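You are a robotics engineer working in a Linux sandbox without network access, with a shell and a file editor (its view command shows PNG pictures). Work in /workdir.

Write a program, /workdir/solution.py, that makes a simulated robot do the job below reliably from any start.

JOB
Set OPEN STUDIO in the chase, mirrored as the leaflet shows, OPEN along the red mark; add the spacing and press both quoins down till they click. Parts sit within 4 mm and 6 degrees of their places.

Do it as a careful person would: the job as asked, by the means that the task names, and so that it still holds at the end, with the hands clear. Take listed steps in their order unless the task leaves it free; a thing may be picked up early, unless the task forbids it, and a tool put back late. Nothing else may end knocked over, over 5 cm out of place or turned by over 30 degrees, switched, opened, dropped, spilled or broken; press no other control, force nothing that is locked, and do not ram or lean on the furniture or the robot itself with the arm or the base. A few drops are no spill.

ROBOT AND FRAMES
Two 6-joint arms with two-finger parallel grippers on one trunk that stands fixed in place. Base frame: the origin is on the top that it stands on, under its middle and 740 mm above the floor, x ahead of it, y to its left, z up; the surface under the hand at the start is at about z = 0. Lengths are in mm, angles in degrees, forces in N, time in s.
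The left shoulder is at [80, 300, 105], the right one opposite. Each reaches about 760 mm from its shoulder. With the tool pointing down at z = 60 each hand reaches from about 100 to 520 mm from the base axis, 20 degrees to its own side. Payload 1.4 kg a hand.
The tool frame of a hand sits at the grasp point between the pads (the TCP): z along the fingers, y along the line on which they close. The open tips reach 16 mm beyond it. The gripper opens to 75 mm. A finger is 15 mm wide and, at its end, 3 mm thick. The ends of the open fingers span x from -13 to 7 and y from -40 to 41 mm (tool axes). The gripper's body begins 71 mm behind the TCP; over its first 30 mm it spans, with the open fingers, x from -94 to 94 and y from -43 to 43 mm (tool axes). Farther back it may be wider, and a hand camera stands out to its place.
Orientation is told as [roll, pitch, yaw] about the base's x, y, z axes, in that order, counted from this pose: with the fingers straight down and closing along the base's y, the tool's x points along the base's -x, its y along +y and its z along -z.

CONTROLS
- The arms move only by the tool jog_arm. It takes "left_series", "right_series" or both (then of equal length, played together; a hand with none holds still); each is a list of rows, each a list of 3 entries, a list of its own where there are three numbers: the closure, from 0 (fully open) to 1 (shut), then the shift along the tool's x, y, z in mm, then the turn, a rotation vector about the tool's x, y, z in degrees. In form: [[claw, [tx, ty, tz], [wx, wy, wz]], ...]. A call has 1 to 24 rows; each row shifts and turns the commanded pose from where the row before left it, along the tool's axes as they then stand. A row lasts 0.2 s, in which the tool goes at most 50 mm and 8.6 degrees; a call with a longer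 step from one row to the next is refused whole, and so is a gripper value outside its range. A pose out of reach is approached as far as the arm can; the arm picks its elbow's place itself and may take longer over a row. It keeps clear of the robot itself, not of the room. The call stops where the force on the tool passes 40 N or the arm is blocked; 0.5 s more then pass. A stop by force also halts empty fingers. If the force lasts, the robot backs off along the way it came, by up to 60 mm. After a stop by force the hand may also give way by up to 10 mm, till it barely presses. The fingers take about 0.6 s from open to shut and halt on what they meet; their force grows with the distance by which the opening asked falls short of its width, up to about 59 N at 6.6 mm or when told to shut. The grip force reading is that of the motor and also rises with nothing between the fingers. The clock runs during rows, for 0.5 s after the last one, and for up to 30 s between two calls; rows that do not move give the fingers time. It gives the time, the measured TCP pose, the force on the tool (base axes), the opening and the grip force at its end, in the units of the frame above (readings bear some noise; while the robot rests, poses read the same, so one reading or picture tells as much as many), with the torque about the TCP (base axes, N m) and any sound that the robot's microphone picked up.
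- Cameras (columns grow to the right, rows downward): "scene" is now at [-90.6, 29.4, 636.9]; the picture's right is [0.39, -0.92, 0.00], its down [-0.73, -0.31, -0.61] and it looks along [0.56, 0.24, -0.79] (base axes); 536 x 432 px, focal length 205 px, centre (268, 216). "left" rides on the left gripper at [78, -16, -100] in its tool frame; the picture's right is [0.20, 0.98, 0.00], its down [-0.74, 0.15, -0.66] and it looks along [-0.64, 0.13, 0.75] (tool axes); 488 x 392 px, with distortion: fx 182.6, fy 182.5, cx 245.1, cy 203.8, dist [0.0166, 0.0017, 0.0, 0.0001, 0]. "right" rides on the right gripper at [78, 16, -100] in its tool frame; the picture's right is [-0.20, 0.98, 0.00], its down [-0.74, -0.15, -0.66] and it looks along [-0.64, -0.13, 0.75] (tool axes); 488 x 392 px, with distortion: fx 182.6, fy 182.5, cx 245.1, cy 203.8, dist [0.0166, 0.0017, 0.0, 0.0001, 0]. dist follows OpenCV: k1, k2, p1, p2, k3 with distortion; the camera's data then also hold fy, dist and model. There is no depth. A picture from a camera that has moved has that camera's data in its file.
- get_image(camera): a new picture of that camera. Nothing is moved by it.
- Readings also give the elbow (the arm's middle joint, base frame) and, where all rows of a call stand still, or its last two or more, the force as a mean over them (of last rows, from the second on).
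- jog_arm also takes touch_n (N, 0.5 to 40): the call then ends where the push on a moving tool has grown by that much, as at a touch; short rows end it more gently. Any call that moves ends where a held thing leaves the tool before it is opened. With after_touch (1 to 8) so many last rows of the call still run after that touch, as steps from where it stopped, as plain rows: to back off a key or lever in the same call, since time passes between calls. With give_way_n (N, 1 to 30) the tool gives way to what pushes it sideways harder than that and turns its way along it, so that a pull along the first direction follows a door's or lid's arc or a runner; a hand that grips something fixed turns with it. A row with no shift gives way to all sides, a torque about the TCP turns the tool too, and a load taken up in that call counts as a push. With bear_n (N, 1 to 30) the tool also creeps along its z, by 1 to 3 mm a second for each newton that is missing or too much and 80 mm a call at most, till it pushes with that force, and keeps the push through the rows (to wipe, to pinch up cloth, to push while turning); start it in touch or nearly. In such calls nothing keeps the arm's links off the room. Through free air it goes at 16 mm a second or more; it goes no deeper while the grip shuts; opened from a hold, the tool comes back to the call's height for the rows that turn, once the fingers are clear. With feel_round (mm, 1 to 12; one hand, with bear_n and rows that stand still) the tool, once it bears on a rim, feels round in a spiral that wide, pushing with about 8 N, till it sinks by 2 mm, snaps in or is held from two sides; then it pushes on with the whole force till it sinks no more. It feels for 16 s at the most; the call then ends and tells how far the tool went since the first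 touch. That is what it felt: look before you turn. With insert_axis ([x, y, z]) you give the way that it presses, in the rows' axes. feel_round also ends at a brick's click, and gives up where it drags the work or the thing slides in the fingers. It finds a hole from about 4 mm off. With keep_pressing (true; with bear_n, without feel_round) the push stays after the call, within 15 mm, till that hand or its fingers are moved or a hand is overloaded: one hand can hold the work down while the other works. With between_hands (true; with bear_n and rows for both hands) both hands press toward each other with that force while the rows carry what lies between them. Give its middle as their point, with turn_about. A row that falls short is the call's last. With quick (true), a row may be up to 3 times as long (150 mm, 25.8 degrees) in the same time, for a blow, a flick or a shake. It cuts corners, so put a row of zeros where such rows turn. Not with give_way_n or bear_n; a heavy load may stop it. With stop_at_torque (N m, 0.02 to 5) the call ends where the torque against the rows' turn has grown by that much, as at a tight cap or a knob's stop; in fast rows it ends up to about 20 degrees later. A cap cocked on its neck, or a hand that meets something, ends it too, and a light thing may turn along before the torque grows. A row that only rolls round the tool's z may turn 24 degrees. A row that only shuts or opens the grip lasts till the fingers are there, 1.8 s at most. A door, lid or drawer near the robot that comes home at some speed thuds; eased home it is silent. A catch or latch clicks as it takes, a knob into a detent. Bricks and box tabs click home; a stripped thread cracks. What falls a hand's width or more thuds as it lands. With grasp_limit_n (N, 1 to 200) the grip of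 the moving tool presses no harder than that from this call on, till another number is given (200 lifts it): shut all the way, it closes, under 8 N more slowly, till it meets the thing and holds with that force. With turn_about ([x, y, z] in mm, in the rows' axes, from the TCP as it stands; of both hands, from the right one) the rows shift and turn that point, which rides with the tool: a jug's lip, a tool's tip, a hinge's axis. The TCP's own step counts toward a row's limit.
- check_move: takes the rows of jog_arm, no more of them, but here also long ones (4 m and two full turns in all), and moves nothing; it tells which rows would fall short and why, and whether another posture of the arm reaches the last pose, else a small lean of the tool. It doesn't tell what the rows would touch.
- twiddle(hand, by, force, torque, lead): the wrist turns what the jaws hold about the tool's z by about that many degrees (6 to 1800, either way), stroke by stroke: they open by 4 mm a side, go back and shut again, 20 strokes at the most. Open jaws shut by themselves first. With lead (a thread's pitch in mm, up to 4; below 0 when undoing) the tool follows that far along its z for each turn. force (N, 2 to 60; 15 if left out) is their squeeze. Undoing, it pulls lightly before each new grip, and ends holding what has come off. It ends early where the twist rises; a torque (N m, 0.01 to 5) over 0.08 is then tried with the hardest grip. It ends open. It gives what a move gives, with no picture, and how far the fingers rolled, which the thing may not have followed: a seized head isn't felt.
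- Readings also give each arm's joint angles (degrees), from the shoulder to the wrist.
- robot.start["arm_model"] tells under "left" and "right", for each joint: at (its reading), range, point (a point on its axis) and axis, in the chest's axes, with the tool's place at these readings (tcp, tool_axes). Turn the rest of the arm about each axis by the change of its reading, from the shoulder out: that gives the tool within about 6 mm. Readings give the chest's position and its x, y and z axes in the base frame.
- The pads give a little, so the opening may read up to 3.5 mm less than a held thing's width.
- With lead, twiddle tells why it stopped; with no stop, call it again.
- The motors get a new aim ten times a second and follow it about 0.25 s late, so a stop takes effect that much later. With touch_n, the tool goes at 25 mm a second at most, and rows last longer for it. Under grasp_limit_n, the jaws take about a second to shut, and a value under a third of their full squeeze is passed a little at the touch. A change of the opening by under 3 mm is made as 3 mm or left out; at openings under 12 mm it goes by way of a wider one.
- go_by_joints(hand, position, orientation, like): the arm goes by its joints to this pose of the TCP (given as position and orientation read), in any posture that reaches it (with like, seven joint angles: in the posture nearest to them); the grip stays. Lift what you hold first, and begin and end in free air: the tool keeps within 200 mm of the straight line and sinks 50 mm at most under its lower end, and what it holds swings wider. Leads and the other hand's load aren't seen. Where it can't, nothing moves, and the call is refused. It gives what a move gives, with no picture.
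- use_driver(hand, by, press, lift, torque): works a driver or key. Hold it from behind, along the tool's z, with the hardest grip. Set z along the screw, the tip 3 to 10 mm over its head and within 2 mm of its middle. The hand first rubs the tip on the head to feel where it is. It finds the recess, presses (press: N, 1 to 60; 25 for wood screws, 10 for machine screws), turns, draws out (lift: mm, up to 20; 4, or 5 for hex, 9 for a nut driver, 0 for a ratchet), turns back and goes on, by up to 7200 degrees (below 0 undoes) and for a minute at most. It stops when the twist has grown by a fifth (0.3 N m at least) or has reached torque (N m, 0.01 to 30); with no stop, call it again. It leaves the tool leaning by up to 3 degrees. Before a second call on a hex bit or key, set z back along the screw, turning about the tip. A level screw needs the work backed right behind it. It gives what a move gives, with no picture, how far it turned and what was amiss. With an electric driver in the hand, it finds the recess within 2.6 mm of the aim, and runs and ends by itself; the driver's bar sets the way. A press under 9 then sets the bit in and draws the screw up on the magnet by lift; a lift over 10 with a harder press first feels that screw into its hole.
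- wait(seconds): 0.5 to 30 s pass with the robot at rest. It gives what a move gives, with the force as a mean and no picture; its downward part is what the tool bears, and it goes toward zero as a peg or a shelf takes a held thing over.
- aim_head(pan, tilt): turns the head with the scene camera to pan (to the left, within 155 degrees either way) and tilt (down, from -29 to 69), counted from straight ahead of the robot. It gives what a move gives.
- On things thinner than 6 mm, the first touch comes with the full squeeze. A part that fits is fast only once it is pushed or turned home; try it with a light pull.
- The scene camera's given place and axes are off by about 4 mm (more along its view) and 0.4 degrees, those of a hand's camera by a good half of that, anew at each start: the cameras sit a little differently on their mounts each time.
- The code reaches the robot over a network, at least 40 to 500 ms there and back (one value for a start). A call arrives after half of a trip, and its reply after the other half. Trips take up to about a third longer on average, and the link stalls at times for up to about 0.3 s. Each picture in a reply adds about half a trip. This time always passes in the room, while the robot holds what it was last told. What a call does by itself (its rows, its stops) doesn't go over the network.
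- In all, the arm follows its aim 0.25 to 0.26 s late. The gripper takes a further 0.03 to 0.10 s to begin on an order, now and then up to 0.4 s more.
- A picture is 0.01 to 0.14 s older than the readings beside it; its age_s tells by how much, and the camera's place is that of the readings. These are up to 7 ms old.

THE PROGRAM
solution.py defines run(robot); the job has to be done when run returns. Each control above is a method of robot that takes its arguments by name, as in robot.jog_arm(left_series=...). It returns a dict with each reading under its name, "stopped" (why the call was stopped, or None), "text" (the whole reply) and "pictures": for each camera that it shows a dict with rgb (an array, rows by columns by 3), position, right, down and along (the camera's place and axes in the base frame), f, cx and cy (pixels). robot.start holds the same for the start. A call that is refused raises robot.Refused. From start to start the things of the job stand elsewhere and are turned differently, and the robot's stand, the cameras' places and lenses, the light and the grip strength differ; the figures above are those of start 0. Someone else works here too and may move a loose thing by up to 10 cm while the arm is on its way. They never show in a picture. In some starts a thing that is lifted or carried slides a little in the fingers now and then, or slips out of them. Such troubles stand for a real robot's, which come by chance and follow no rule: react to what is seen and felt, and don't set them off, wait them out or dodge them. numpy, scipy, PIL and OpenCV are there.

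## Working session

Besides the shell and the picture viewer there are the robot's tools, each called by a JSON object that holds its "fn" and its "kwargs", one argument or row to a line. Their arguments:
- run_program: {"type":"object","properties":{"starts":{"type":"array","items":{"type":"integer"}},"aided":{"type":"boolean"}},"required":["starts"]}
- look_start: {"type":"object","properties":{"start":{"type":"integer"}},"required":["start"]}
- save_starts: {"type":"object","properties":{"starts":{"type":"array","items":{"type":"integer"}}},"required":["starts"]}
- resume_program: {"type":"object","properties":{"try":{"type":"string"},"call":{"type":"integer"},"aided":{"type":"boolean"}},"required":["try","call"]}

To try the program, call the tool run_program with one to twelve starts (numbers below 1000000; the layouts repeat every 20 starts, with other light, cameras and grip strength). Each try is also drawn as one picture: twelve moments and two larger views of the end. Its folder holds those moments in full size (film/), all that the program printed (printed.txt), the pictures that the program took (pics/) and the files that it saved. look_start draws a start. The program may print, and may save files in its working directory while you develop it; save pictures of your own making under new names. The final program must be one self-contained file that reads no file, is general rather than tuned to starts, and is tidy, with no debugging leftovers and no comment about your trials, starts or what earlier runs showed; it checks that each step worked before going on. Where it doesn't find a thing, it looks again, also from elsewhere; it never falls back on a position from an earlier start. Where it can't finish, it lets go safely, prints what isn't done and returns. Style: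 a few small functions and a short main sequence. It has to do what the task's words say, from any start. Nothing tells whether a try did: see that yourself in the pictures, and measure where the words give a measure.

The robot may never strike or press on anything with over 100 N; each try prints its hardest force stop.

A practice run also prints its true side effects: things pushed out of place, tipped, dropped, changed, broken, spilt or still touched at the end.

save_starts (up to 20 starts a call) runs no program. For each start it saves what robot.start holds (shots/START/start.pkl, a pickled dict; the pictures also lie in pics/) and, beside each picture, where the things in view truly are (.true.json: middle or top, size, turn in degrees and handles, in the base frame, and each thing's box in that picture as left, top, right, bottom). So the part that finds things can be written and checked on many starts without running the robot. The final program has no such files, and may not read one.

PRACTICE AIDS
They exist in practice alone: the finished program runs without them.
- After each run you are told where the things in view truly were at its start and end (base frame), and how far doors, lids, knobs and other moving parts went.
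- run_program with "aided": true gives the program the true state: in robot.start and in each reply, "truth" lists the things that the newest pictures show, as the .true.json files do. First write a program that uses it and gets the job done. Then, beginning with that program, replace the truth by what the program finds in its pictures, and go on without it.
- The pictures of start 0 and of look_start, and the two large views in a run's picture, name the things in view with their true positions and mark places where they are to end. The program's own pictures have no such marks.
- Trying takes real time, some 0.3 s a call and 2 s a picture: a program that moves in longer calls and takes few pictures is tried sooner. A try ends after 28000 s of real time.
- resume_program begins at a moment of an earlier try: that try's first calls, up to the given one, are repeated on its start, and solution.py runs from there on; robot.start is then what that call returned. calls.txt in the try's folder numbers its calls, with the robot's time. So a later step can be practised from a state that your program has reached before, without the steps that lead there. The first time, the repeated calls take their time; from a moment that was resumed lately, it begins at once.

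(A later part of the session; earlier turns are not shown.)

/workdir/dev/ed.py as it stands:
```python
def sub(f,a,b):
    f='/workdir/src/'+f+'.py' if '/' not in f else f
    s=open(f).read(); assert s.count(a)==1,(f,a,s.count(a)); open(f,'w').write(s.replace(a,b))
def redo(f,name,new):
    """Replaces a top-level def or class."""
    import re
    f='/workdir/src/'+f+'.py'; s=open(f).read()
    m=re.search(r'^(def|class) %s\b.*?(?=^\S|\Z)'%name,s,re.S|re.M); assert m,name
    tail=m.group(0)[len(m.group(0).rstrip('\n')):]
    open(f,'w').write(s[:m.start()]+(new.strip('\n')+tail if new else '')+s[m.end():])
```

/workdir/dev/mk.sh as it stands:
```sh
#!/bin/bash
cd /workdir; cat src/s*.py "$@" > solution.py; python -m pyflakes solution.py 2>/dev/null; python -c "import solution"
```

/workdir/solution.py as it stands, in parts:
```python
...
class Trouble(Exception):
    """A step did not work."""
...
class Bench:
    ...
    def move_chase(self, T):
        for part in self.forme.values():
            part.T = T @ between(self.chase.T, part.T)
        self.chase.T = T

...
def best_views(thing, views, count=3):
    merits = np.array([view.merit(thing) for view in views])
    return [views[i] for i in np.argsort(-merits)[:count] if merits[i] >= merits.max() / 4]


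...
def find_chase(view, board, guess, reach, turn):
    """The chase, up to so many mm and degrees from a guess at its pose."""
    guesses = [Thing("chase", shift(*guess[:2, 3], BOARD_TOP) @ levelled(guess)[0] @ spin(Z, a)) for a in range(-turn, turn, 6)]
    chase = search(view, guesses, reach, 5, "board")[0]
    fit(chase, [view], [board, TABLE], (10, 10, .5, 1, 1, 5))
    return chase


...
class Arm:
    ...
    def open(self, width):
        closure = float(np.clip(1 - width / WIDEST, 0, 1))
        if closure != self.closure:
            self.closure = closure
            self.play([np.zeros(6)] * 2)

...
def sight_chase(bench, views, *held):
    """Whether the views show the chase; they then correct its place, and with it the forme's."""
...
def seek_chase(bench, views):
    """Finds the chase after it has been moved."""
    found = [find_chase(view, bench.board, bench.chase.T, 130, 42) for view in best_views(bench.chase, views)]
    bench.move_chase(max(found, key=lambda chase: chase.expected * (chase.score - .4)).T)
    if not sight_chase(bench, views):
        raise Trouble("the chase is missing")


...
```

```bash
cd /workdir && cat src/s5.py src/s6.py src/s7.py
```

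```text
# ---------------------------------------------------------------- keeping clear of things

BODY = np.r_[box_points((-92, -45, -52), (7, 45, -51), 12)[::2], box_points((-90, -45, -250), (0, 45, -100), 50),
             box_points((72, -30, -122), (97, -2, -99), 15)]
HOVER, MARGINS, HIGH = 30, (12, 4), [(15, 85, 78, 0), (25, 62, 72, 0), (-2, 95, 82, 0), (5, 70, 80, 0)]


def hand_points(inner, outer):
    """Points of the hand, with the room that its fingers take between two openings."""
    levels = np.array([16, 13, 10, 6, 2, -3, -9, -16, -24, -33, -43])
    backs, thicks = (np.interp(-levels, -FINGER[:, 0], FINGER[:, i]) for i in (1, 2))
    return np.r_[BODY, [(x, side * y, z) for z, back, thick in zip(levels, backs, thicks) for side in (-1, 1)
                        for x in np.linspace(back, 6.5, 4) for y in (inner / 2, outer / 2 + thick)]]


def hover(T):
    """The pose from which the tool comes in to T."""
    return lifted(T, HOVER) @ shift(z=-HOVER)


def strain(arm, *poses):
    """A cost for poses near the limits of the arm; infinite out of reach."""
    slack = np.min([arm.calibration.slack(T) for T in poses], 0)
    return np.where(slack > 1.5, np.maximum(16 - slack, 0) ** 2 / 100, np.inf)


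def admits(arm, T, margin):
    """Whether the robot would let the hand come in to a pose and lift from it, with a margin toward its own body."""
    inward = [shift(*(post - T[:2, 3]) * margin / norm(post - T[:2, 3])) @ T for post in (SHOULDER[:2], 0)]
    end = arm.calibration.joints(np.array([hover(T), T @ shift(z=-25), *inward, T, lifted(T, HOVER)]))
    stops = [arm.q, *[np.r_[max(q[0], -55), HIGH[0], q[5]] for q in (arm.q, end[0])], end[0]]
    return arm.allows(np.concatenate([np.linspace(a, b, 7)[1:] for a, b in zip(stops, stops[1:])] + [end[1:]]), 17)


def cheapest(arm, poses, cost, margins=MARGINS):
    """The index of the cheapest pose that the robot admits, with the widest of the margins that leaves any."""
    for margin, i in itertools.product(margins, np.argsort(cost, axis=None)[:60]):
        index = np.unravel_index(i, cost.shape)
        if cost[index] < np.inf and admits(arm, poses[index], margin):
            return index
    raise NoWay("no room for the hand")


def travel(arm, bench, T, load=np.zeros((0, 3))):
    """Goes to a pose over everything; load holds the points of a part in the hand."""
    a, b, points = arm.q, arm.calibration.joints(T), np.r_[hand_points(0, arm.opening), load]
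    over = [[np.r_[max(q[0], least), posture, q[5]] for q in (a, b)] for least in (-180, -55) for posture in HIGH]
    best, route = -np.inf, None
    for stops in [[]] + [[(a + b) / 2 - (0, rise, 0, 0, 0, 0)] for rise in (4, 8)] + [[(c + d) / 2] for c, d in over] + over:
        stops = [a, *stops, b]
        path = np.concatenate([np.linspace(c, d, 32) for c, d in zip(stops, stops[1:])])
        poses = arm.calibration.pose(path)
        room, tip = bench.room(poses, points), poses[:, :3, 3]
        wanted = np.min([room[i] - 2 + .1 * norm(tip - tip[i], axis=1) for i in (0, -1)], 0)
        margin = (room - np.minimum(wanted, FAR - 3)).min()
        if margin > best and room.min() > min(room[0], room[-1], 5) - 2 and arm.allows(path[3::4]):
            best, route = margin, path
        if best >= 0:
            break
    if route is None:
        raise NoWay("no clear way")
    arm.follow(route, 30 if len(load) else 40)


def look_at(arm, bench, target, distance, side=(0, 0, 0)):
    """Takes a picture of a point from above or from a side; gives a list of it, empty where the hand can't get there."""
    yaw, pitch, roll = grid(range(0, 360, 15), range(-45, 31, 15), range(-30, 31, 15)).reshape(-1, 3).T
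    poses = shift(*target) @ spin(Z, yaw) @ spin(Y, 180 + pitch) @ spin(X, roll) @ shift(*-carry(arm.mount, distance * np.array([0, -.36, .93])))
    sight, wish = ((poses @ arm.mount)[:, :3, 3] - target) / distance, np.add(side, (0, 0, 1))
    cost = strain(arm, poses) + 8 * (1 - sight @ wish / norm(wish)) + (pitch ** 2 + roll ** 2) / 2500
    cost += np.abs(arm.calibration.joints(poses) - arm.q).max(1) / 200
    cost[bench.room(poses, hand_points(0, WIDEST)) < FAR - 5] = np.inf
    for T in poses[[i for i in np.argsort(cost)[:12:3] if cost[i] < 10]]:
        with suppress(NoWay):
            travel(arm, bench, T)
            arm.open(WIDEST)
            return [arm.look()]
    return []


# ---------------------------------------------------------------- taking stock

def recalibrate(arm, bench, views):
    """Calibrates the arm on the board, the chase and the letters that stand flat; views[0] is the scene camera's."""
    letters = [part for part in bench.loose if sure(part) and part.flat]
    for thing, sigma in [(bench.board, (20, 20, .05, .02, .02, 3)), (bench.chase, (20, 20, 1.5, 2, 2, 5))] + [(part, (5, 5, .1, .2, .2, 3)) for part in letters]:
        thing.rest, thing.sigma = thing.T, sigma
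    for scales in (3, 2, 2, 1.5, 1, 1), (1.5, 1, 1):
        arm.calibration = calibrate(arm.calibration, arm.mount, views, [bench.chase, bench.board, *letters], bench.scene(), scales)


def find_feet(arm, bench):
    """Finds the furniture, calibrates the arm on it and takes stock for the first time."""
    arm.follow(np.linspace(arm.q, arm.calibration.joints(polar(95, 260, 140)), 40), 40)
    overview = View(arm.robot.get_image(camera="scene")["pictures"]["scene"])
    overview.given = overview.T
    board = bench.board = find_board(overview)
    chase = bench.chase = find_chase(overview, board, board.T, 300, 180)
    bench.leaflet, bench.heap = find_leaflet(overview, board), find_heaps(overview)
    x, y, _ = chase.place - SHOULDER
    views = []
    for turn, out, z, roll in [(25, 0, 130, -70), (10, -40, 150, 0), (0, 40, 115, 0), (-10, -30, 125, 20), (-25, 0, 130, 70)]:
        travel(arm, bench, polar(np.degrees(np.arctan2(y, x)) + turn, np.clip(np.hypot(x, y), 250, 320) + out, z, roll))
        views.append(arm.look())
    arm.mount = finger_mount(views, arm.mount, arm.opening)
    for view in views:
        tool = arm.calibration.pose(view.q)
        view.T = tool @ arm.mount
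        swing_onto(view, [chase, board], bench.scene(), tool)
        align(view, [chase, board], bench.scene(), (10, 10, 10, 3, 3, 3), (6, 5, 4, 4, 3, 3, 2, 2, 2))
    for more in (False, True):
        views += survey(arm, bench, 0) if more else []
        recalibrate(arm, bench, [overview] + views)
        bench.leaflet, bench.heap = find_leaflet(overview, board), find_heaps(overview)
    fit(bench.leaflet, [overview] + views, [board, TABLE], (20, 20, 3, 3, .1, 4), scales=(12, 12, 8, 8, 6, 4, 3, 2, 2))
    take_stock(arm, bench, views)
    recalibrate(arm, bench, [overview] + views)


def survey(arm, bench, attempt):
    """Pictures of the board and the table around it; each attempt takes them from elsewhere."""
    views, (du, dv) = [], [(0, 0), (80, -50), (-60, 20)][attempt % 3]
    for row, v in enumerate((90, -60, -210)):
        for u in (-330, -165, 0, 165, 330)[::1 - 2 * (row % 2)]:
            target = carry(bench.board.T, (u + du, v + dv, 10))
            if norm(target - SHOULDER) > 170 and norm(target) > 130:
                views += look_at(arm, bench, target, 220)
    return views


def study(arm, bench, part, views, kinds):
    """Adds close views of a part from both sides, and decides anew which of the kinds it is and how it rests."""
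    length = part.T[:3, X if part.kind in BARS else Y]
    side = .8 * (np.cross(length, (0, 0, 1)) if abs(length[Z]) < .7 else part.T[:3, Z])
    bench.loose.append(part)
    close = [view for sign in (1, -1) for view in look_at(arm, bench, part.place, 130 + part.shape.radius, sign * side)]
    bench.loose.remove(part)
    if not close:
        return None
    views += close
    options = [identify(kinds, part.place, views, bench)]
    for model in part, options[0]:
        fresh = [option for option in lookalikes(model, kinds) if model is part or not overlap(model, part)]
        options += [refit(option, best_views(model, views), bench) for option in fresh]
    part = likeliest(options, views, bench)
    return part if part.score > .5 and not any(overlap(part, other) for other in bench.scene()[:-3]) else None


def still_there(part, views, bench):
    """Whether the views show a part at or near its known place, which they then correct."""
    views, (axes, least) = best_views(part, views), (np.eye(4), .52) if part in bench.loose else (bench.chase.T, .45)
    seen = fit_along(part, views, bench.scene(), (4, 4, .2, .3, .3, 4), axes)
    # A blank shows little outline, so its colour has a say.
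    if part.kind == "blank":
        least += np.mean([stain(seen, view) for view in views]) - .12
    there = seen.score > least and seen.expected > 10 and norm(seen.place - part.place) < 10
    if there:
        part.T, part.score = seen.T, seen.score
    return there


def glances(arm, bench, place, views):
    """The views at hand, then new ones of a place, from above and from two sides."""
    sides = np.zeros(3), *bench.chase.T[:3, :2].T * -.5
    return filter(None, itertools.chain([views], (look_at(arm, bench, place, 170, side) for side in sides)))


def confirm(arm, bench, part, views):
    """Whether a loose part is still there; if not, it is forgotten."""
    if not any(still_there(part, some, bench) for some in glances(arm, bench, part.place, views)):
        bench.forget(part)
    return part in bench.loose


def rocked(bench):
    """The chase's other way to rest if it overhangs the board: tipped over the edge down to the table, or level again."""
    edges = bench.board.T @ spin(Z, np.arange(0, 360, 90)) @ shift(bench.board.shape.half[[X, Y, X, Y]], 0, BOARD_TOP / 2)
    edge = max(edges, key=lambda edge: between(edge, bench.chase.T)[X, 3])
    chase = bench.chase.at(between(edge, bench.chase.T))
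    if chase.place[X] > -40:
        tilt, tipped = np.degrees(np.arcsin([chase.T[X, Z], BOARD_TOP / corners(chase)[:, X].max()]))
        yield edge @ spin(Y, tipped * (tilt < tipped / 2) - tilt) @ chase.T


def sight_chase(bench, views, *held):
    """Whether the views show the chase; they then correct its place, and with it the forme's."""
    seen = [bench.chase.at(T) for T in (bench.chase.T, *rocked(bench))]
    for chase in seen:
        fit(chase, best_views(bench.chase, views), [*held, *bench.scene()[:-3], bench.board], (4, 4, .06, .03, .03, 3))
    chase = max(seen, key=lambda chase: chase.score + .03 * (chase is seen[0]))
    if chase.score > .4:
        bench.move_chase(chase.T)
    return chase.score > .4


def seek_chase(bench, views):
    """Finds the chase after it has been moved."""
    found = [find_chase(view, bench.board, bench.chase.T, 130, 42) for view in best_views(bench.chase, views)]
    bench.move_chase(max(found, key=lambda chase: chase.expected * (chase.score - .4)).T)
    if not sight_chase(bench, views):
        raise Trouble("the chase is missing")


def inspect(arm, bench, numbers, views=()):
    """Measures set parts, in new views if need be; those that are not nearly home are forgotten and given back."""
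    found = False
    for views in glances(arm, bench, np.mean([bench.forme[n].place for n in numbers], 0), views):
        if sight_chase(bench, views):
            found = True
            numbers = [n for n in numbers if not (still_there(bench.forme[n], views, bench) and bench.nearly_home(n, bench.forme[n]))]
        if not numbers:
            break
    if not found:
        raise Trouble("the chase is not where it was")
    return [bench.forme.pop(n) for n in numbers]


def take_stock(arm, bench, views):
    """Forgets the parts that are no longer where they were, and finds those that are missing."""
    for view in views:
        view.hide(bench.leaflet)
    if not sight_chase(bench, views):
        seek_chase(bench, views)
    for part in list(bench.loose):
        confirm(arm, bench, part, views)
    if bench.forme:
        inspect(arm, bench, list(bench.forme))
    weak = []
    for part in find_parts(views, bench) if bench.missing() else []:
        kinds = [kind for kind in bench.missing() if (kind in BARS) == (part.kind in BARS)]
        if not (sure(part) and part.kind in kinds):
            part = kinds and study(arm, bench, part, views, sorted({name for kind in kinds for name in namesakes(kind)}))
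        if part:
            (bench.add if bench.trust(part) > .66 else weak.append)(part)
    for part in sorted(weak, key=bench.trust, reverse=True):
        if set(namesakes(part.kind)) & set(bench.missing()) and not any(overlap(part, other) for other in bench.scene()[:-3]):
            bench.add(part)


# ---------------------------------------------------------------- choosing how to hold a part

PAD, SPARE, REGRASP = shift(-1.5, 0, 11), 12, 4
FINGER_FACE = np.array([(x, 0, z) for z in range(-9, 16, 2) for x in np.arange(5.5, np.interp(-z, -FINGER[:, 0], FINGER[:, 1]), -2)])


def grasps(kind):
    """The poses of the tool in a part's frame that hold it, the widths they close on, and how poorly each holds."""
    shape, found = SHAPES[kind], []
    lo, hi, _ = shape.boxes[0]
    turns = (spin(Y, np.arange(0, 360, 10))[:, None] @ spin(Z, np.array([0, 180])) @ np.linalg.inv(PAD)).reshape(-1, 4, 4)
    for axis in np.flatnonzero(shape.half < 25):
        frame, others = np.eye(4)[:, [(axis + 2) % 3, axis, (axis + 1) % 3, 3]], np.arange(3) != axis
        spots = [[-35, -15, 0, 15, 35] if b > 25 else [*np.linspace(a + 4, b - 4, 3)] + [b - 2] * (kind in QUOINS) for a, b in zip(lo, hi)]
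        spots = grid(*[[0] if i == axis else spots[i] for i in range(3)])
        G = (shift(*spots.reshape(-1, 3).T)[:, None] @ frame @ turns).reshape(-1, 4, 4)
        face = carry(G, FINGER_FACE)[..., others]
        touching = ((face > lo[others]) & (face < hi[others])).all(-1)
        lever = norm((face * touching[..., None]).sum(1), axis=1) / touching.sum(1)
        cost = np.maximum(60 - touching.sum(1), 0) ** 2 / 900 + (lever / 25) ** 2 + 2 * (axis == Z and kind in LETTERS)
        clear = carry(np.linalg.inv(G), corners(Thing(kind, np.eye(4))))[..., Z].min(1) > -45
        found.append((G[clear], np.full(clear.sum(), 2 * shape.half[axis]), cost[clear]))
    return [np.concatenate(column) for column in zip(*found)]


def awkwardness(arm, bench, poses, widths, spare, but=None):
    """A cost for having the fingers at poses, opened by spare more than the widths; infinite where they can't be."""
    lean = np.degrees(np.arccos(np.clip(-poses[..., Z, Z], -1, 1)))
    cost = np.where(lean < 61, (lean / 35) ** 2, np.inf)
    cost[cost < np.inf] += strain(arm, poses[cost < np.inf], hover(poses[cost < np.inf]))
    for width in np.unique(widths):
        for back in (0, 15):
            some = (cost < np.inf) & (widths == width)
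            room = bench.room(poses[some] @ shift(z=-back), hand_points(width, width + spare), but)
            cost[some] += np.where(room > 1, np.maximum(5 - room, 0) ** 2 / 6, np.inf)
    return cost


def vetted(arm, poses, cost, handicap):
    """The costs of poses; of those close to the arm's base only the best few stay, and only if the robot admits them."""
    close = (norm(poses[..., :2, 3] - SHOULDER[:2], axis=-1) < 230) & (cost < np.inf)
    for rank, i in enumerate(np.flatnonzero(close)[np.argsort((cost + handicap)[close])]):
        margins = (margin for margin in MARGINS if rank < 30 and admits(arm, poses.reshape(-1, 4, 4)[i], margin))
        cost.flat[i] += (MARGINS[0] - next(margins, -np.inf)) / 3
    return cost


def resting_poses(bench, part):
    """Poses at two free spots in which a part can be put down to be taken anew, and how shaky each is."""
    taken = bench.heap > 0
    for thing in [*bench.scene()[:-2], bench.leaflet]:
        taken |= covers(thing, 0) & (thing is not part)
    edge = beyond(bench.board, PLAN)
    free = np.minimum(CELL * cv2.distanceTransform(1 - taken.astype(np.uint8), cv2.DIST_L2, 5), np.minimum(np.abs(edge) + 10, 215 - edge))
    free = np.minimum(free, norm(PLAN, axis=2) - 100) - part.shape.radius
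    poses = []
    for radius in (280, 380):
        spot = PLAN.reshape(-1, 3)[(np.minimum(free, 60) - ((REACH - radius) / 16) ** 2).argmax()]
        for face, yaw in itertools.product([np.eye(4), spin(X, 90), spin(X, -90), spin(Y, 90), spin(Y, -90)], range(0, 360, 20)):
            poses.append(set_down(part.kind, *spot[:2], spin(Z, yaw) @ face, bench.ground(spot)).T)
    poses = np.array(poses)
    return poses, np.abs(poses[:, Z, :3]) @ part.shape.half / 25


class Plan:
    """How to take a part, and where to put it down on the way, so as to bring it to one of its goals."""

    def __init__(self, arm, bench, part, goals):
        G, widths, poor = grasps(part.kind)
        slants = grid(*[[0, -10, 10, -20, 20]] * 2).reshape(-1, 2)
        approaches = G @ (PAD @ spin(X, slants[:, 0]) @ spin(Z, slants[:, 1]) @ np.linalg.inv(PAD))[:, None]
        take = awkwardness(arm, bench, part.T @ approaches, widths, SPARE, part) + poor
        take += ((norm(slants, axis=1) * part.shape.radius / 220) ** 2)[:, None]
        # A part with marks goes into the chase only after they have been seen from above.
        self.stops, self.after = np.r_[goals, [part.T]], np.r_[np.full(len(goals), np.inf if unread(part) else 0), 50]
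        onward = direct = vetted(arm, goals[:, None] @ G, awkwardness(arm, bench, goals[:, None] @ G, widths, 3, part), poor).min(0)
        # Only the fingers tell for certain on which of its long faces a blank rests.
        self.gauging = part.kind == "blank" and not part.gauged and take[:, widths < 25].min() < 12
        if self.gauging:
            onward = np.where(widths < 25, 0, np.inf)
        elif unread(part) or (take + direct).min() > REGRASP + 1 + (poor + direct).min():
            rests, shaky = resting_poses(bench, part)
            handling = awkwardness(arm, bench, rests[:, None] @ G, widths, SPARE, part)
            leaving, onward = np.where((rests[:, Z, Z, None] < .7) & unread(part), np.inf, direct), np.inf
            for _ in range(3):
                after = REGRASP + shaky + (handling + poor + np.minimum(leaving, onward)).min(1)
                onward = (handling + after[:, None]).min(0)
            onward = np.minimum(onward, direct + self.after[0])
            self.stops, self.after = np.r_[self.stops, rests], np.r_[self.after, after]
        slant, best = cheapest(arm, part.T @ approaches, take + onward)
        self.cost = take[slant, best] + onward[best]
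        self.part, self.grasp, self.approach, self.width = part, G[best], approaches[slant, best], widths[best]
        self.spare = SPARE + norm(slants[slant]) / 2

    def next_stop(self, arm, bench, grasp, reached):
        """The number of the best stop for the part as it really is held, and how far above it to let go."""
        rises, detour = np.array([[0], [2], [5]]), np.arange(len(self.stops)) != reached
        poses = lifted(self.stops @ grasp, rises)
        rise, stop = cheapest(arm, poses, awkwardness(arm, bench, poses, self.width, 1) + self.after + rises / 2 + 2 * detour, [2])
        return stop, rises[rise, 0]
```

```bash
cd /workdir && cat src/s8.py src/s9.py dev/spy.py dev/ev.py
```

```text
# ---------------------------------------------------------------- handling parts

def grip(arm, bench, plan):
    """Shuts the fingers on a loose part as planned; gives the tool's pose in the part's frame."""
    part = plan.part
    arm.open(plan.width + plan.spare)
    travel(arm, bench, hover(part.T @ plan.approach))
    if not confirm(arm, bench, part, [arm.look()]):
        raise Trouble("the %s is not where it was" % part.kind)
    T = part.T @ plan.approach
    arm.open(plan.width + plan.spare)
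    if norm(untwist(between(arm.T, hover(T)))) > 25:
        travel(arm, bench, hover(T))
    arm.move(T @ shift(z=-25), within=1.2)
    bench.loose.remove(part)
    arm.move(T, 8, within=1.5)
    miss = untwist(between(T, arm.T))
    arm.open(0)
    return plan.grasp @ twist(miss * (1, 0, 1, 0, 1, 0))


def gauge(arm, bench, plan):
    """The gripped part as its width shows it to rest: the same one, or one like it on another face."""
    part, across = plan.part, (plan.part.T @ plan.grasp)[:3, Y]
    excess = lambda p: arm.opening + arm.pad_give - 2 * np.abs(across @ p.T[:3, :3]) @ p.shape.half
    if part.kind not in LETTERS:
        part = min([part, *lookalikes(part, [part.kind])], key=lambda p: abs(excess(p)) + .1 * (p is not part) - .01 * p.T[Z, Z])
    if not -3 < excess(part) < 1.5:
        bench.letdowns.append(part.place)
        raise Trouble("the fingers missed the %s" % part.kind)
    if plan.width == 42:
        arm.pad_give = np.clip(arm.pad_give - excess(part) / 2, 0, 3)
    part.gauged |= plan.width < 25
    return part


def carry_over(arm, bench, part, T, grasp):
    travel(arm, bench, hover(T @ grasp), carry(np.linalg.inv(grasp), box_points(-part.shape.half, part.shape.half, 12)))


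def sight_held(arm, bench, part, grasp, view):
    """The held part as a view shows it; it is taken to have slid along the fingers only if that is plain."""
    for slide in (1, .1):
        held = fit_along(part.at(arm.T @ np.linalg.inv(grasp)), [view], bench.scene(), (3, .3, 3 * slide, .4, 8 * slide, .4), arm.T)
        slid = untwist(between(grasp, between(held.T, arm.T)))
        if abs(slid[Z]) > 4 or abs(slid[4]) > 8:
            break
    return held


def bring(arm, bench, plan, grasp):
    """Lifts the gripped part and carries it over its next stop; gives the stop's number and the tool's pose in its frame."""
    reached = None
    with suppress(NoWay):
        arm.move(lifted(arm.T, HOVER))
    try:
        for _ in range(4):
            stop, rise = plan.next_stop(arm, bench, grasp, reached)
            if stop == reached:
                return stop, between(plan.stops[stop], lifted(plan.stops[stop] @ grasp, rise))
            carry_over(arm, bench, plan.part, plan.stops[stop], grasp)
            reached, view = stop, arm.look()
            held = sight_held(arm, bench, plan.part, grasp, view)
            grasp = between(held.T, arm.T)
            if plan.after[stop] == 0 and not sight_chase(bench, [view], held):
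                raise Trouble("the chase is not where it was")
        raise Trouble("the %s keeps sliding" % plan.part.kind)
    except Trouble:
        if arm.opening > plan.width - 5:
            carry_over(arm, bench, plan.part, plan.part.T, grasp)
            put_down(arm, plan.part.T @ grasp, plan.width)
        raise


def put_down(arm, T, width, slide=None):
    """Lowers a held part till the tool is at T and lets go; it may first slide it sideways against something."""
    arm.move(lifted(T, 28), within=1.2)
    arm.move(lifted(T, 4), 10, within=1)
    if slide is None:
        arm.stroke(lifted(T, -1.5))
    else:
        T, way = shift(*slide) @ T, slide / norm(slide)
        arm.stroke(shift(*way * OVERSHOOT) @ lifted(T, 4), shift(*way) @ lifted(T, -1.5))
    let_go(arm, width)


def let_go(arm, width):
    arm.open(width + 4)
    T = arm.T
    arm.move(T @ shift(z=-25), 8)
    arm.move(hover(T))


def fingertip(arm, bench, frames, leans):
    """The best pose of the shut fingers with their tips at one of the frames, closing along its y axis."""
    turns = spin(Z, np.array([0, 180]))[:, None] @ spin(Y, 180 - np.array(leans)) @ shift(z=-TIP)
    poses = frames[:, None, None] @ turns
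    return poses[cheapest(arm, poses, awkwardness(arm, bench, poses, 0, 0))]


def back_off(arm):
    """Lets go and draws the hand away from whatever it was at."""
    with suppress(Trouble):
        arm.open(arm.opening + 8 * (arm.opening > 5))
    with suppress(Trouble):
        arm.move(arm.T @ shift(z=-25), 8)
    with suppress(Trouble):
        arm.follow(np.linspace(arm.q, arm.q - (0, 8, 0, 0, 0, 0)), 15)


# ---------------------------------------------------------------- setting the forme

SIDE_GAP, END_GAP, QUOIN_DROP, OVERSHOOT = 5, 8, 9.5, 5


def landing(bench, number):
    """The poses in the chase to which a part is lowered: clear of the others, or for a quoin just inside its gap."""
    if FORME[number][0] in QUOINS:
        return shift(z=QUOIN_DROP) @ home(number) @ symmetries(FORME[number][0])
    behind = [bench.offset(n)[X] for n in bench.forme if n == number - 1 and FORME[n][2] == FORME[number][2]]
    return shift(min([0] + behind) - SIDE_GAP, -END_GAP) @ home(number) @ symmetries(FORME[number][0])


def settle(arm, bench, part, before):
    """Takes up a part that was put down to be taken anew; one that has turned its marks into sight is read again."""
    if unread(before) and not unread(part):
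        part = study(arm, bench, part, [], namesakes(part.kind))
    if not part:
        raise Trouble("the %s is not where it was put" % before.kind)
    bench.add(part)


def best_plan(arm, bench, number):
    """The easiest way to fetch a part for a place in the forme; parts that can't be taken are left to be found anew."""
    kind, plans = FORME[number][0], []
    parts = [part for part in bench.loose if part.kind == kind]
    for part in parts:
        with suppress(NoWay):
            plans.append(Plan(arm, bench, part, bench.chase.T @ landing(bench, number)))
    if not plans:
        for part in parts:
            bench.forget(part)
        raise Trouble("the %s %s" % (kind, "can't be taken" if parts else "is missing"))
    return min(plans, key=lambda plan: plan.cost)


def set_part(arm, bench, number):
    """Brings a part into the chase, turning it or fetching it nearer on the way if need be."""
    kind = FORME[number][0]
    for _ in range(10):
        plan = best_plan(arm, bench, number)
        grasp = grip(arm, bench, plan)
        part = gauge(arm, bench, plan)
        if plan.gauging or part is not plan.part:
            let_go(arm, arm.opening + 4)
            bench.loose.append(part)
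            continue
        stop, grasp = bring(arm, bench, plan, grasp)
        if plan.after[stop] == 0:
            return put_in(arm, bench, number, landing(bench, number)[stop], grasp, plan.width)
        put_down(arm, plan.stops[stop] @ grasp, plan.width)
        settle(arm, bench, part.at(plan.stops[stop]), part)
    raise Trouble("the %s did not come right" % kind)


def put_in(arm, bench, number, pose, grasp, width):
    """Lowers the held part into the chase, slides it against its neighbour and checks that it stays there."""
    kind, u, _ = FORME[number]
    arm.clicked = False
    rest = (0, 0, -QUOIN_DROP) if kind in QUOINS else (u - pose[X, 3], 0, 0)
    put_down(arm, bench.chase.T @ pose @ grasp, width, None if kind in QUOINS else bench.chase.T[:3, :3] @ rest)
    bench.forme[number] = Thing(kind, bench.chase.T @ shift(*rest) @ pose)
    check(arm, bench, [number], [arm.look()])


def check(arm, bench, numbers, views=()):
    for part in inspect(arm, bench, numbers, views):
        raise Trouble("the %s is not where it was put" % part.kind)


def push(arm, bench, number, axis, overshoot):
    """Pushes a set part home along an axis of the chase with the shut fingertips, if there is room for them."""
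    part, miss, clearance = bench.forme[number], bench.offset(number)[axis], 3
    way, gap = bench.chase.T[:3, axis] * -np.sign(miss), abs(miss)
    spot = local(bench.chase, part.place - way * (np.abs(way @ part.T[:3, :3]) @ part.shape.half + 4 + clearance))
    heights = FLOOR + np.array([8, 13.5] + [19.5] * (part.kind in QUOINS))
    try:
        T = fingertip(arm, bench, bench.chase.T @ shift(*spot[:2], heights) @ spin(Z, 90 * (axis == X)), range(-30, 31, 15))
    except NoWay:
        return
    arm.open(0)
    travel(arm, bench, lifted(T, 25))
    arm.move(lifted(T, 18), within=1)
    with suppress(NoWay):
        arm.stroke(T, shift(*way * (clearance + gap + overshoot)) @ T, shift(*way * gap) @ T)
    arm.move(lifted(arm.T, 25))
    part.T = shift(*way * gap) @ part.T


def close_up(arm, bench, number):
    """Pushes a part against its neighbour if it stands off; after the last of a line, the whole line is pushed home."""
    whole = FORME[number + 1][2] != FORME[number][2]
    line = [n for n in range(number + 1) if FORME[n][2] == FORME[number][2]] if whole else [number]
    for overshoot in OVERSHOOT * np.array([1, 1.5, 2]):
        pushes = [(n, Y) for n in line if whole and bench.offset(n)[Y] < -.8]
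        pushes += [(number, X)] * int(bench.offset(number)[X] < (-1.2 if whole else -4))
        if not pushes:
            break
        for n, axis in pushes:
            push(arm, bench, n, axis, overshoot)
        check(arm, bench, line)


def press(arm, bench, number):
    """Presses a quoin down by its ribs till it has clicked, which it does only near the middle of its gap."""
    along = QUOINS.index(FORME[number][0])
    for spot, tolerance, overshoot in (0, 2.2, 2), (10, 1.2, 3), (-10, 1.2, 4):
        if abs(bench.offset(number)[along]) > tolerance and not arm.clicked:
            with suppress(NoWay):
                push(arm, bench, number, along, overshoot)
        quoin = bench.forme[number]
        frames = quoin.T @ shift(spot, 0, quoin.shape.half[Z] + 10) @ spin(Z, np.array([0, 90]))
        # These leans keep the wrist nearly over the fingertips, which would slide off otherwise.
        T = fingertip(arm, bench, frames, (5, 14, 23))
        arm.open(0)
        travel(arm, bench, lifted(T, 20))
        arm.move(T, 8, within=1)
        arm.stroke(lifted(T, -8))
        arm.play([np.zeros(6)] * 24, bear_n=30)
        with suppress(NoWay):
            arm.move(lifted(arm.T, 45))
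        if arm.clicked:
            return bench.locked.add(number)
        check(arm, bench, [number])
    raise Trouble("the %s does not click" % quoin.kind)




# ---------------------------------------------------------------- the job

def work(arm, bench, last, attempt):
    """Does what is still to be done up to a part of the forme; another attempt begins by taking stock."""
    if attempt:
        take_stock(arm, bench, survey(arm, bench, attempt))
    for number, (kind, _, _) in enumerate(FORME[:last + 1]):
        if number not in bench.forme:
            set_part(arm, bench, number)
        if kind in QUOINS and number not in bench.locked:
            press(arm, bench, number)
        if kind not in QUOINS and number + 1 not in bench.forme and (attempt or number == last):
            close_up(arm, bench, number)


def persist(arm, step, attempts):
    """Whether a step works within so many attempts; after each failure the hand is drawn clear."""
    for attempt in range(attempts):
        try:
            step(attempt)
            return True
        except Trouble as trouble:
            print("Setback:", trouble)
            back_off(arm)
    return False


def review(arm, bench, attempt):
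    """Takes a last look at the forme."""
    if attempt:
        take_stock(arm, bench, survey(arm, bench, attempt))
    elif bench.forme:
        inspect(arm, bench, list(bench.forme))


def park(arm, bench):
    travel(arm, bench, arm.calibration.pose(np.r_[40, HIGH[0], 0]))
    arm.open(WIDEST)


def undone(bench):
    for number, (kind, _, _) in enumerate(FORME):
        if number not in bench.forme or norm(bench.offset(number)[:3]) > 4 or norm(bench.offset(number)[3:]) > 6:
            yield "the %s is not in its place" % kind
        elif kind in QUOINS and number not in bench.locked:
            yield "the %s has not clicked" % kind


def run(robot):
    arm, bench = Arm(robot), Bench(robot)
    if persist(arm, lambda attempt: find_feet(arm, bench), 3):
        for number in range(len(FORME)):
            if not persist(arm, lambda attempt: work(arm, bench, number, attempt), 5):
                break
        persist(arm, lambda attempt: review(arm, bench, attempt), 2)
        persist(arm, lambda attempt: park(arm, bench), 2)
    faults = list(undone(bench))
    print("Not done: " + "; ".join(faults) if faults else "The forme is set and locked.")


# ---- dev harness
import pickle as _pk, time as _time, traceback as _tb
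np.set_printoptions(precision=1, suppress=True, linewidth=220)
_log = open('log.txt', 'w'); _S = dict(t=0, n=0, truth={}, pics=[], t0=_time.time(), calls=[])
def say(*a): print('[%d c%d r%d]' % (_S['t'], _S['n'], _time.time() - _S['t0']), *a, file=_log, flush=True)
class Spy:
    def __init__(self, robot): self.robot, self.start, self.Refused, self.last = robot, robot.start, robot.Refused, robot.start
    def jog_arm(self, **k):
        _S['n'] += 1; r = self.last = self.robot.jog_arm(**k); _S['t'] = r.get('t', 0)
        _S['calls'].append((_S['n'], k, {a: b for a, b in r.items() if a.startswith('left') or a in ('t', 'stopped', 'text')}))
        extra = [a for a in r if not a.startswith(('left_', 'right_', 'chest', 'head', 'left joints allow', 'stops so far')) and a not in ('t', 'stopped', 'text', 'pictures', 'truth')]
        if r['stopped'] or extra: say('   !', r['stopped'], {a: r[a] for a in extra})
        return r
    def get_image(self, **k):
        _S['n'] += 1; g = self.robot.get_image(**k); g.update({a: v for a, v in self.last.items() if a not in g}); g['call'] = _S['n']
        for p in g['pictures'].values(): p['rgb'] = np.asarray(p['rgb'])
        _S['pics'].append(g); _S['truth'] = g.get('truth', []); return g
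    def check_move(self, **k):
        _S['n'] += 1; r = self.robot.check_move(**k)
        if 'left hand would fall short' in r: _S['short'] = _S.get('short', 0) + 1
        return r
    def __getattr__(self, name):
        def call(**k):
            _S['n'] += 1; return getattr(self.robot, name)(**k)
        return call
def _yaw(T): return np.degrees(np.arctan2(T[1, 0], T[0, 0]))
def _tilt(T): return np.degrees(np.arccos(np.clip(T[2, 2], -1, 1)))
def _d(p): return 'None' if p is None else '%s %s y%.0f t%.0f s%.2f' % (p.kind, p.place, _yaw(p.T), _tilt(p.T), getattr(p, 'score', -1))
def _wrap(name, before=None, after=None):
    f = globals()[name]
    def g(*a, **k):
        x = before(*a, **k) if before else None
        r = f(*a, **k)
        if after: after(r, x, *a, **k)
        return r
    globals()[name] = g
def _pack(arm, bench):
    th = lambda p: (p.kind, p.T)
    return dict(cal=arm.calibration.values, mount=arm.mount, given=arm.given_mount, closure=arm.closure, board=th(bench.board), chase=th(bench.chase), leaflet=th(bench.leaflet),
                loose=[th(p) for p in bench.loose], forme={n: th(p) for n, p in bench.forme.items()}, heap=bench.heap.astype(np.float16), posts=bench.posts)
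_states = {}
def _snap(arm, bench, *a, **k):
    _states[_S['n']] = _pack(arm, bench); _S['arm'], _S['bench'] = arm, bench
def _look(self, _f=Arm.look):
    v = _f(self); v.call = _S['n']; _S['pics'][-1].update(T=v.T, tool=self.T, opening=self.opening); return v
Arm.look = _look
def _move(self, T, pace=15, within=np.inf, _f=Arm.move):
    n = _S['n']; r = _f(self, T, pace, within); m = untwist(between(self.T, T))
    _S.setdefault('moves', []).append((_S['n'], _S['n'] - n, within, m, T))
    if _S['n'] - n > 4: say('   move calls', _S['n'] - n, m)
    return r
Arm.move = _move
_wrap('find_feet', None, lambda r, x, arm, bench: say('feet', arm.calibration.values, _d(bench.chase)))
_wrap('find_parts', None, lambda r, x, *a: say('candidates', '; '.join('%s %.2f' % (p.kind, p.score) for p in r)))
_wrap('study', lambda arm, bench, part, *a: (_snap(arm, bench), _d(part))[1], lambda r, x, *a: say('  study', x, '->', _d(r)))
_wrap('take_stock', lambda arm, bench, views: (_snap(arm, bench), say('stock views', [v.call for v in views])), lambda r, x, arm, bench, views: say('stock missing', dict(bench.missing())))
_wrap('set_part', lambda arm, bench, n: (_snap(arm, bench), say('SET', n, FORME[n][0], 'refusals', _S.get('short', 0))), lambda r, x, arm, bench, n: n in bench.forme and say('  offset', bench.offset(n)[[0, 1, 5]], 's%.2f' % bench.forme[n].score))
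_wrap('grip', lambda arm, bench, plan: (_snap(arm, bench), plan.part.T, say('  pick', _d(plan.part), 'cost %.1f spare %.0f lean %.0f' % (plan.cost, plan.spare, 180 - _tilt(plan.part.T @ plan.approach)), 'pad', carry(plan.grasp, PAD[:3, 3])))[1],
      lambda r, x, arm, bench, plan: say('  held %.1f/%.0f' % (arm.opening, plan.width), 'seen', untwist(between(x, plan.part.T))[[0, 1, 2]], 's%.2f' % plan.part.score))
_wrap('still_there', None, lambda r, x, part, *a: r or say('    NOT THERE', _d(part), 'seen', _d(_S['seen']), 'exp %.0f' % _S['seen'].expected))
_wrap('bring', None, lambda r, x, arm, bench, plan, grasp: say('  stop', r[0], 'after %.1f' % plan.after[r[0]], 'slid', untwist(between(grasp, r[1]))[::2], 's%.2f' % _S['held']))
_wrap('sight_chase', lambda bench, *a: bench.chase.T, lambda r, x, bench, *a: norm(untwist(between(x, bench.chase.T))) > 2 and say('    chase', untwist(between(x, bench.chase.T)), bench.chase.place, 'y%.1f t%.1f' % (_yaw(bench.chase.T), _tilt(bench.chase.T))))
_wrap('push', lambda arm, bench, n, axis, *a: say('  push', n, axis, bench.offset(n)[[0, 1, 5]]))
_wrap('close_up', lambda arm, bench, n: (_snap(arm, bench), _S['n'])[1], lambda r, x, arm, bench, n: _S['n'] > x and say('  closed', *[bench.offset(m)[[0, 1, 5]] for m in range(n + 1) if m in bench.forme and FORME[m][2] == FORME[n][2]]))
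_wrap('park', lambda arm, bench: _snap(arm, bench), lambda r, x, arm, bench: say('FINAL', *[bench.offset(m)[[0, 1, 5]] for m in sorted(bench.forme)]))
_wrap('sight_held', None, lambda r, x, *a: _S.update(held=r.score))
_wrap('fit_along', None, lambda r, x, *a: _S.update(seen=r))
_wrap('press', lambda arm, bench, n: (_snap(arm, bench), say('PRESS', n)))
_print = print
def print(*a, **k):
    if 'file' not in k: say('PRINT', *a)
    _print(*a, **k)
_run = run
def run(robot):
    try:
        _run(Spy(robot))
    except Exception:
        say(_tb.format_exc()); _print(_tb.format_exc()[-600:])
    finally:
        say('END'); _pk.dump(dict(start=robot.start, pics=_S['pics'], states=_states, calls=_S['calls'], moves=_S.get('moves')), open('log.pkl', 'wb'))
"""End state of aided tries from the last truth seen of each part."""
exec(open('/workdir/dev/off.py').read())
for name in sys.argv[1:]:
  for d in sorted(glob.glob('/workdir/runs/%s*'%name)):
    L=open(d+'/log.txt').read().splitlines()
    print(d.split('/')[-1],'|',' | '.join(l.split('PRINT ')[1][:70] for l in L if 'PRINT' in l))
    for l in L:
        if 'FINAL' in l: print('   ',re.sub(r'\s+',' ',l.split('FINAL')[1]))
```

```bash
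cd /workdir && cat > tmp/e4.py <<'EOF'
exec(open('/workdir/dev/ed.py').read())
redo('s6','seek_chase','''def seek_chase(bench, views):
    """Finds the chase after it has been moved."""
    before, found = bench.chase.T, [find_chase(view, bench.board, bench.chase.T, 130, 42) for view in best_views(bench.chase, views)]
    bench.move_chase(max(found, key=lambda chase: chase.expected * (chase.score - .4)).T)
    if not sight_chase(bench, views):
        bench.move_chase(before)
        raise Trouble("the chase is missing")
''')
EOF
python tmp/e4.py && dev/mk.sh dev/spy.py && grep -n -A8 "def seek_chase" solution.py
```

```text
1238:def seek_chase(bench, views):
1239-    """Finds the chase after it has been moved."""
1240-    before, found = bench.chase.T, [find_chase(view, bench.board, bench.chase.T, 130, 42) for view in best_views(bench.chase, views)]
1241-    bench.move_chase(max(found, key=lambda chase: chase.expected * (chase.score - .4)).T)
1242-    if not sight_chase(bench, views):
1243-        bench.move_chase(before)
1244-        raise Trouble("the chase is missing")
1245-
1246-
```

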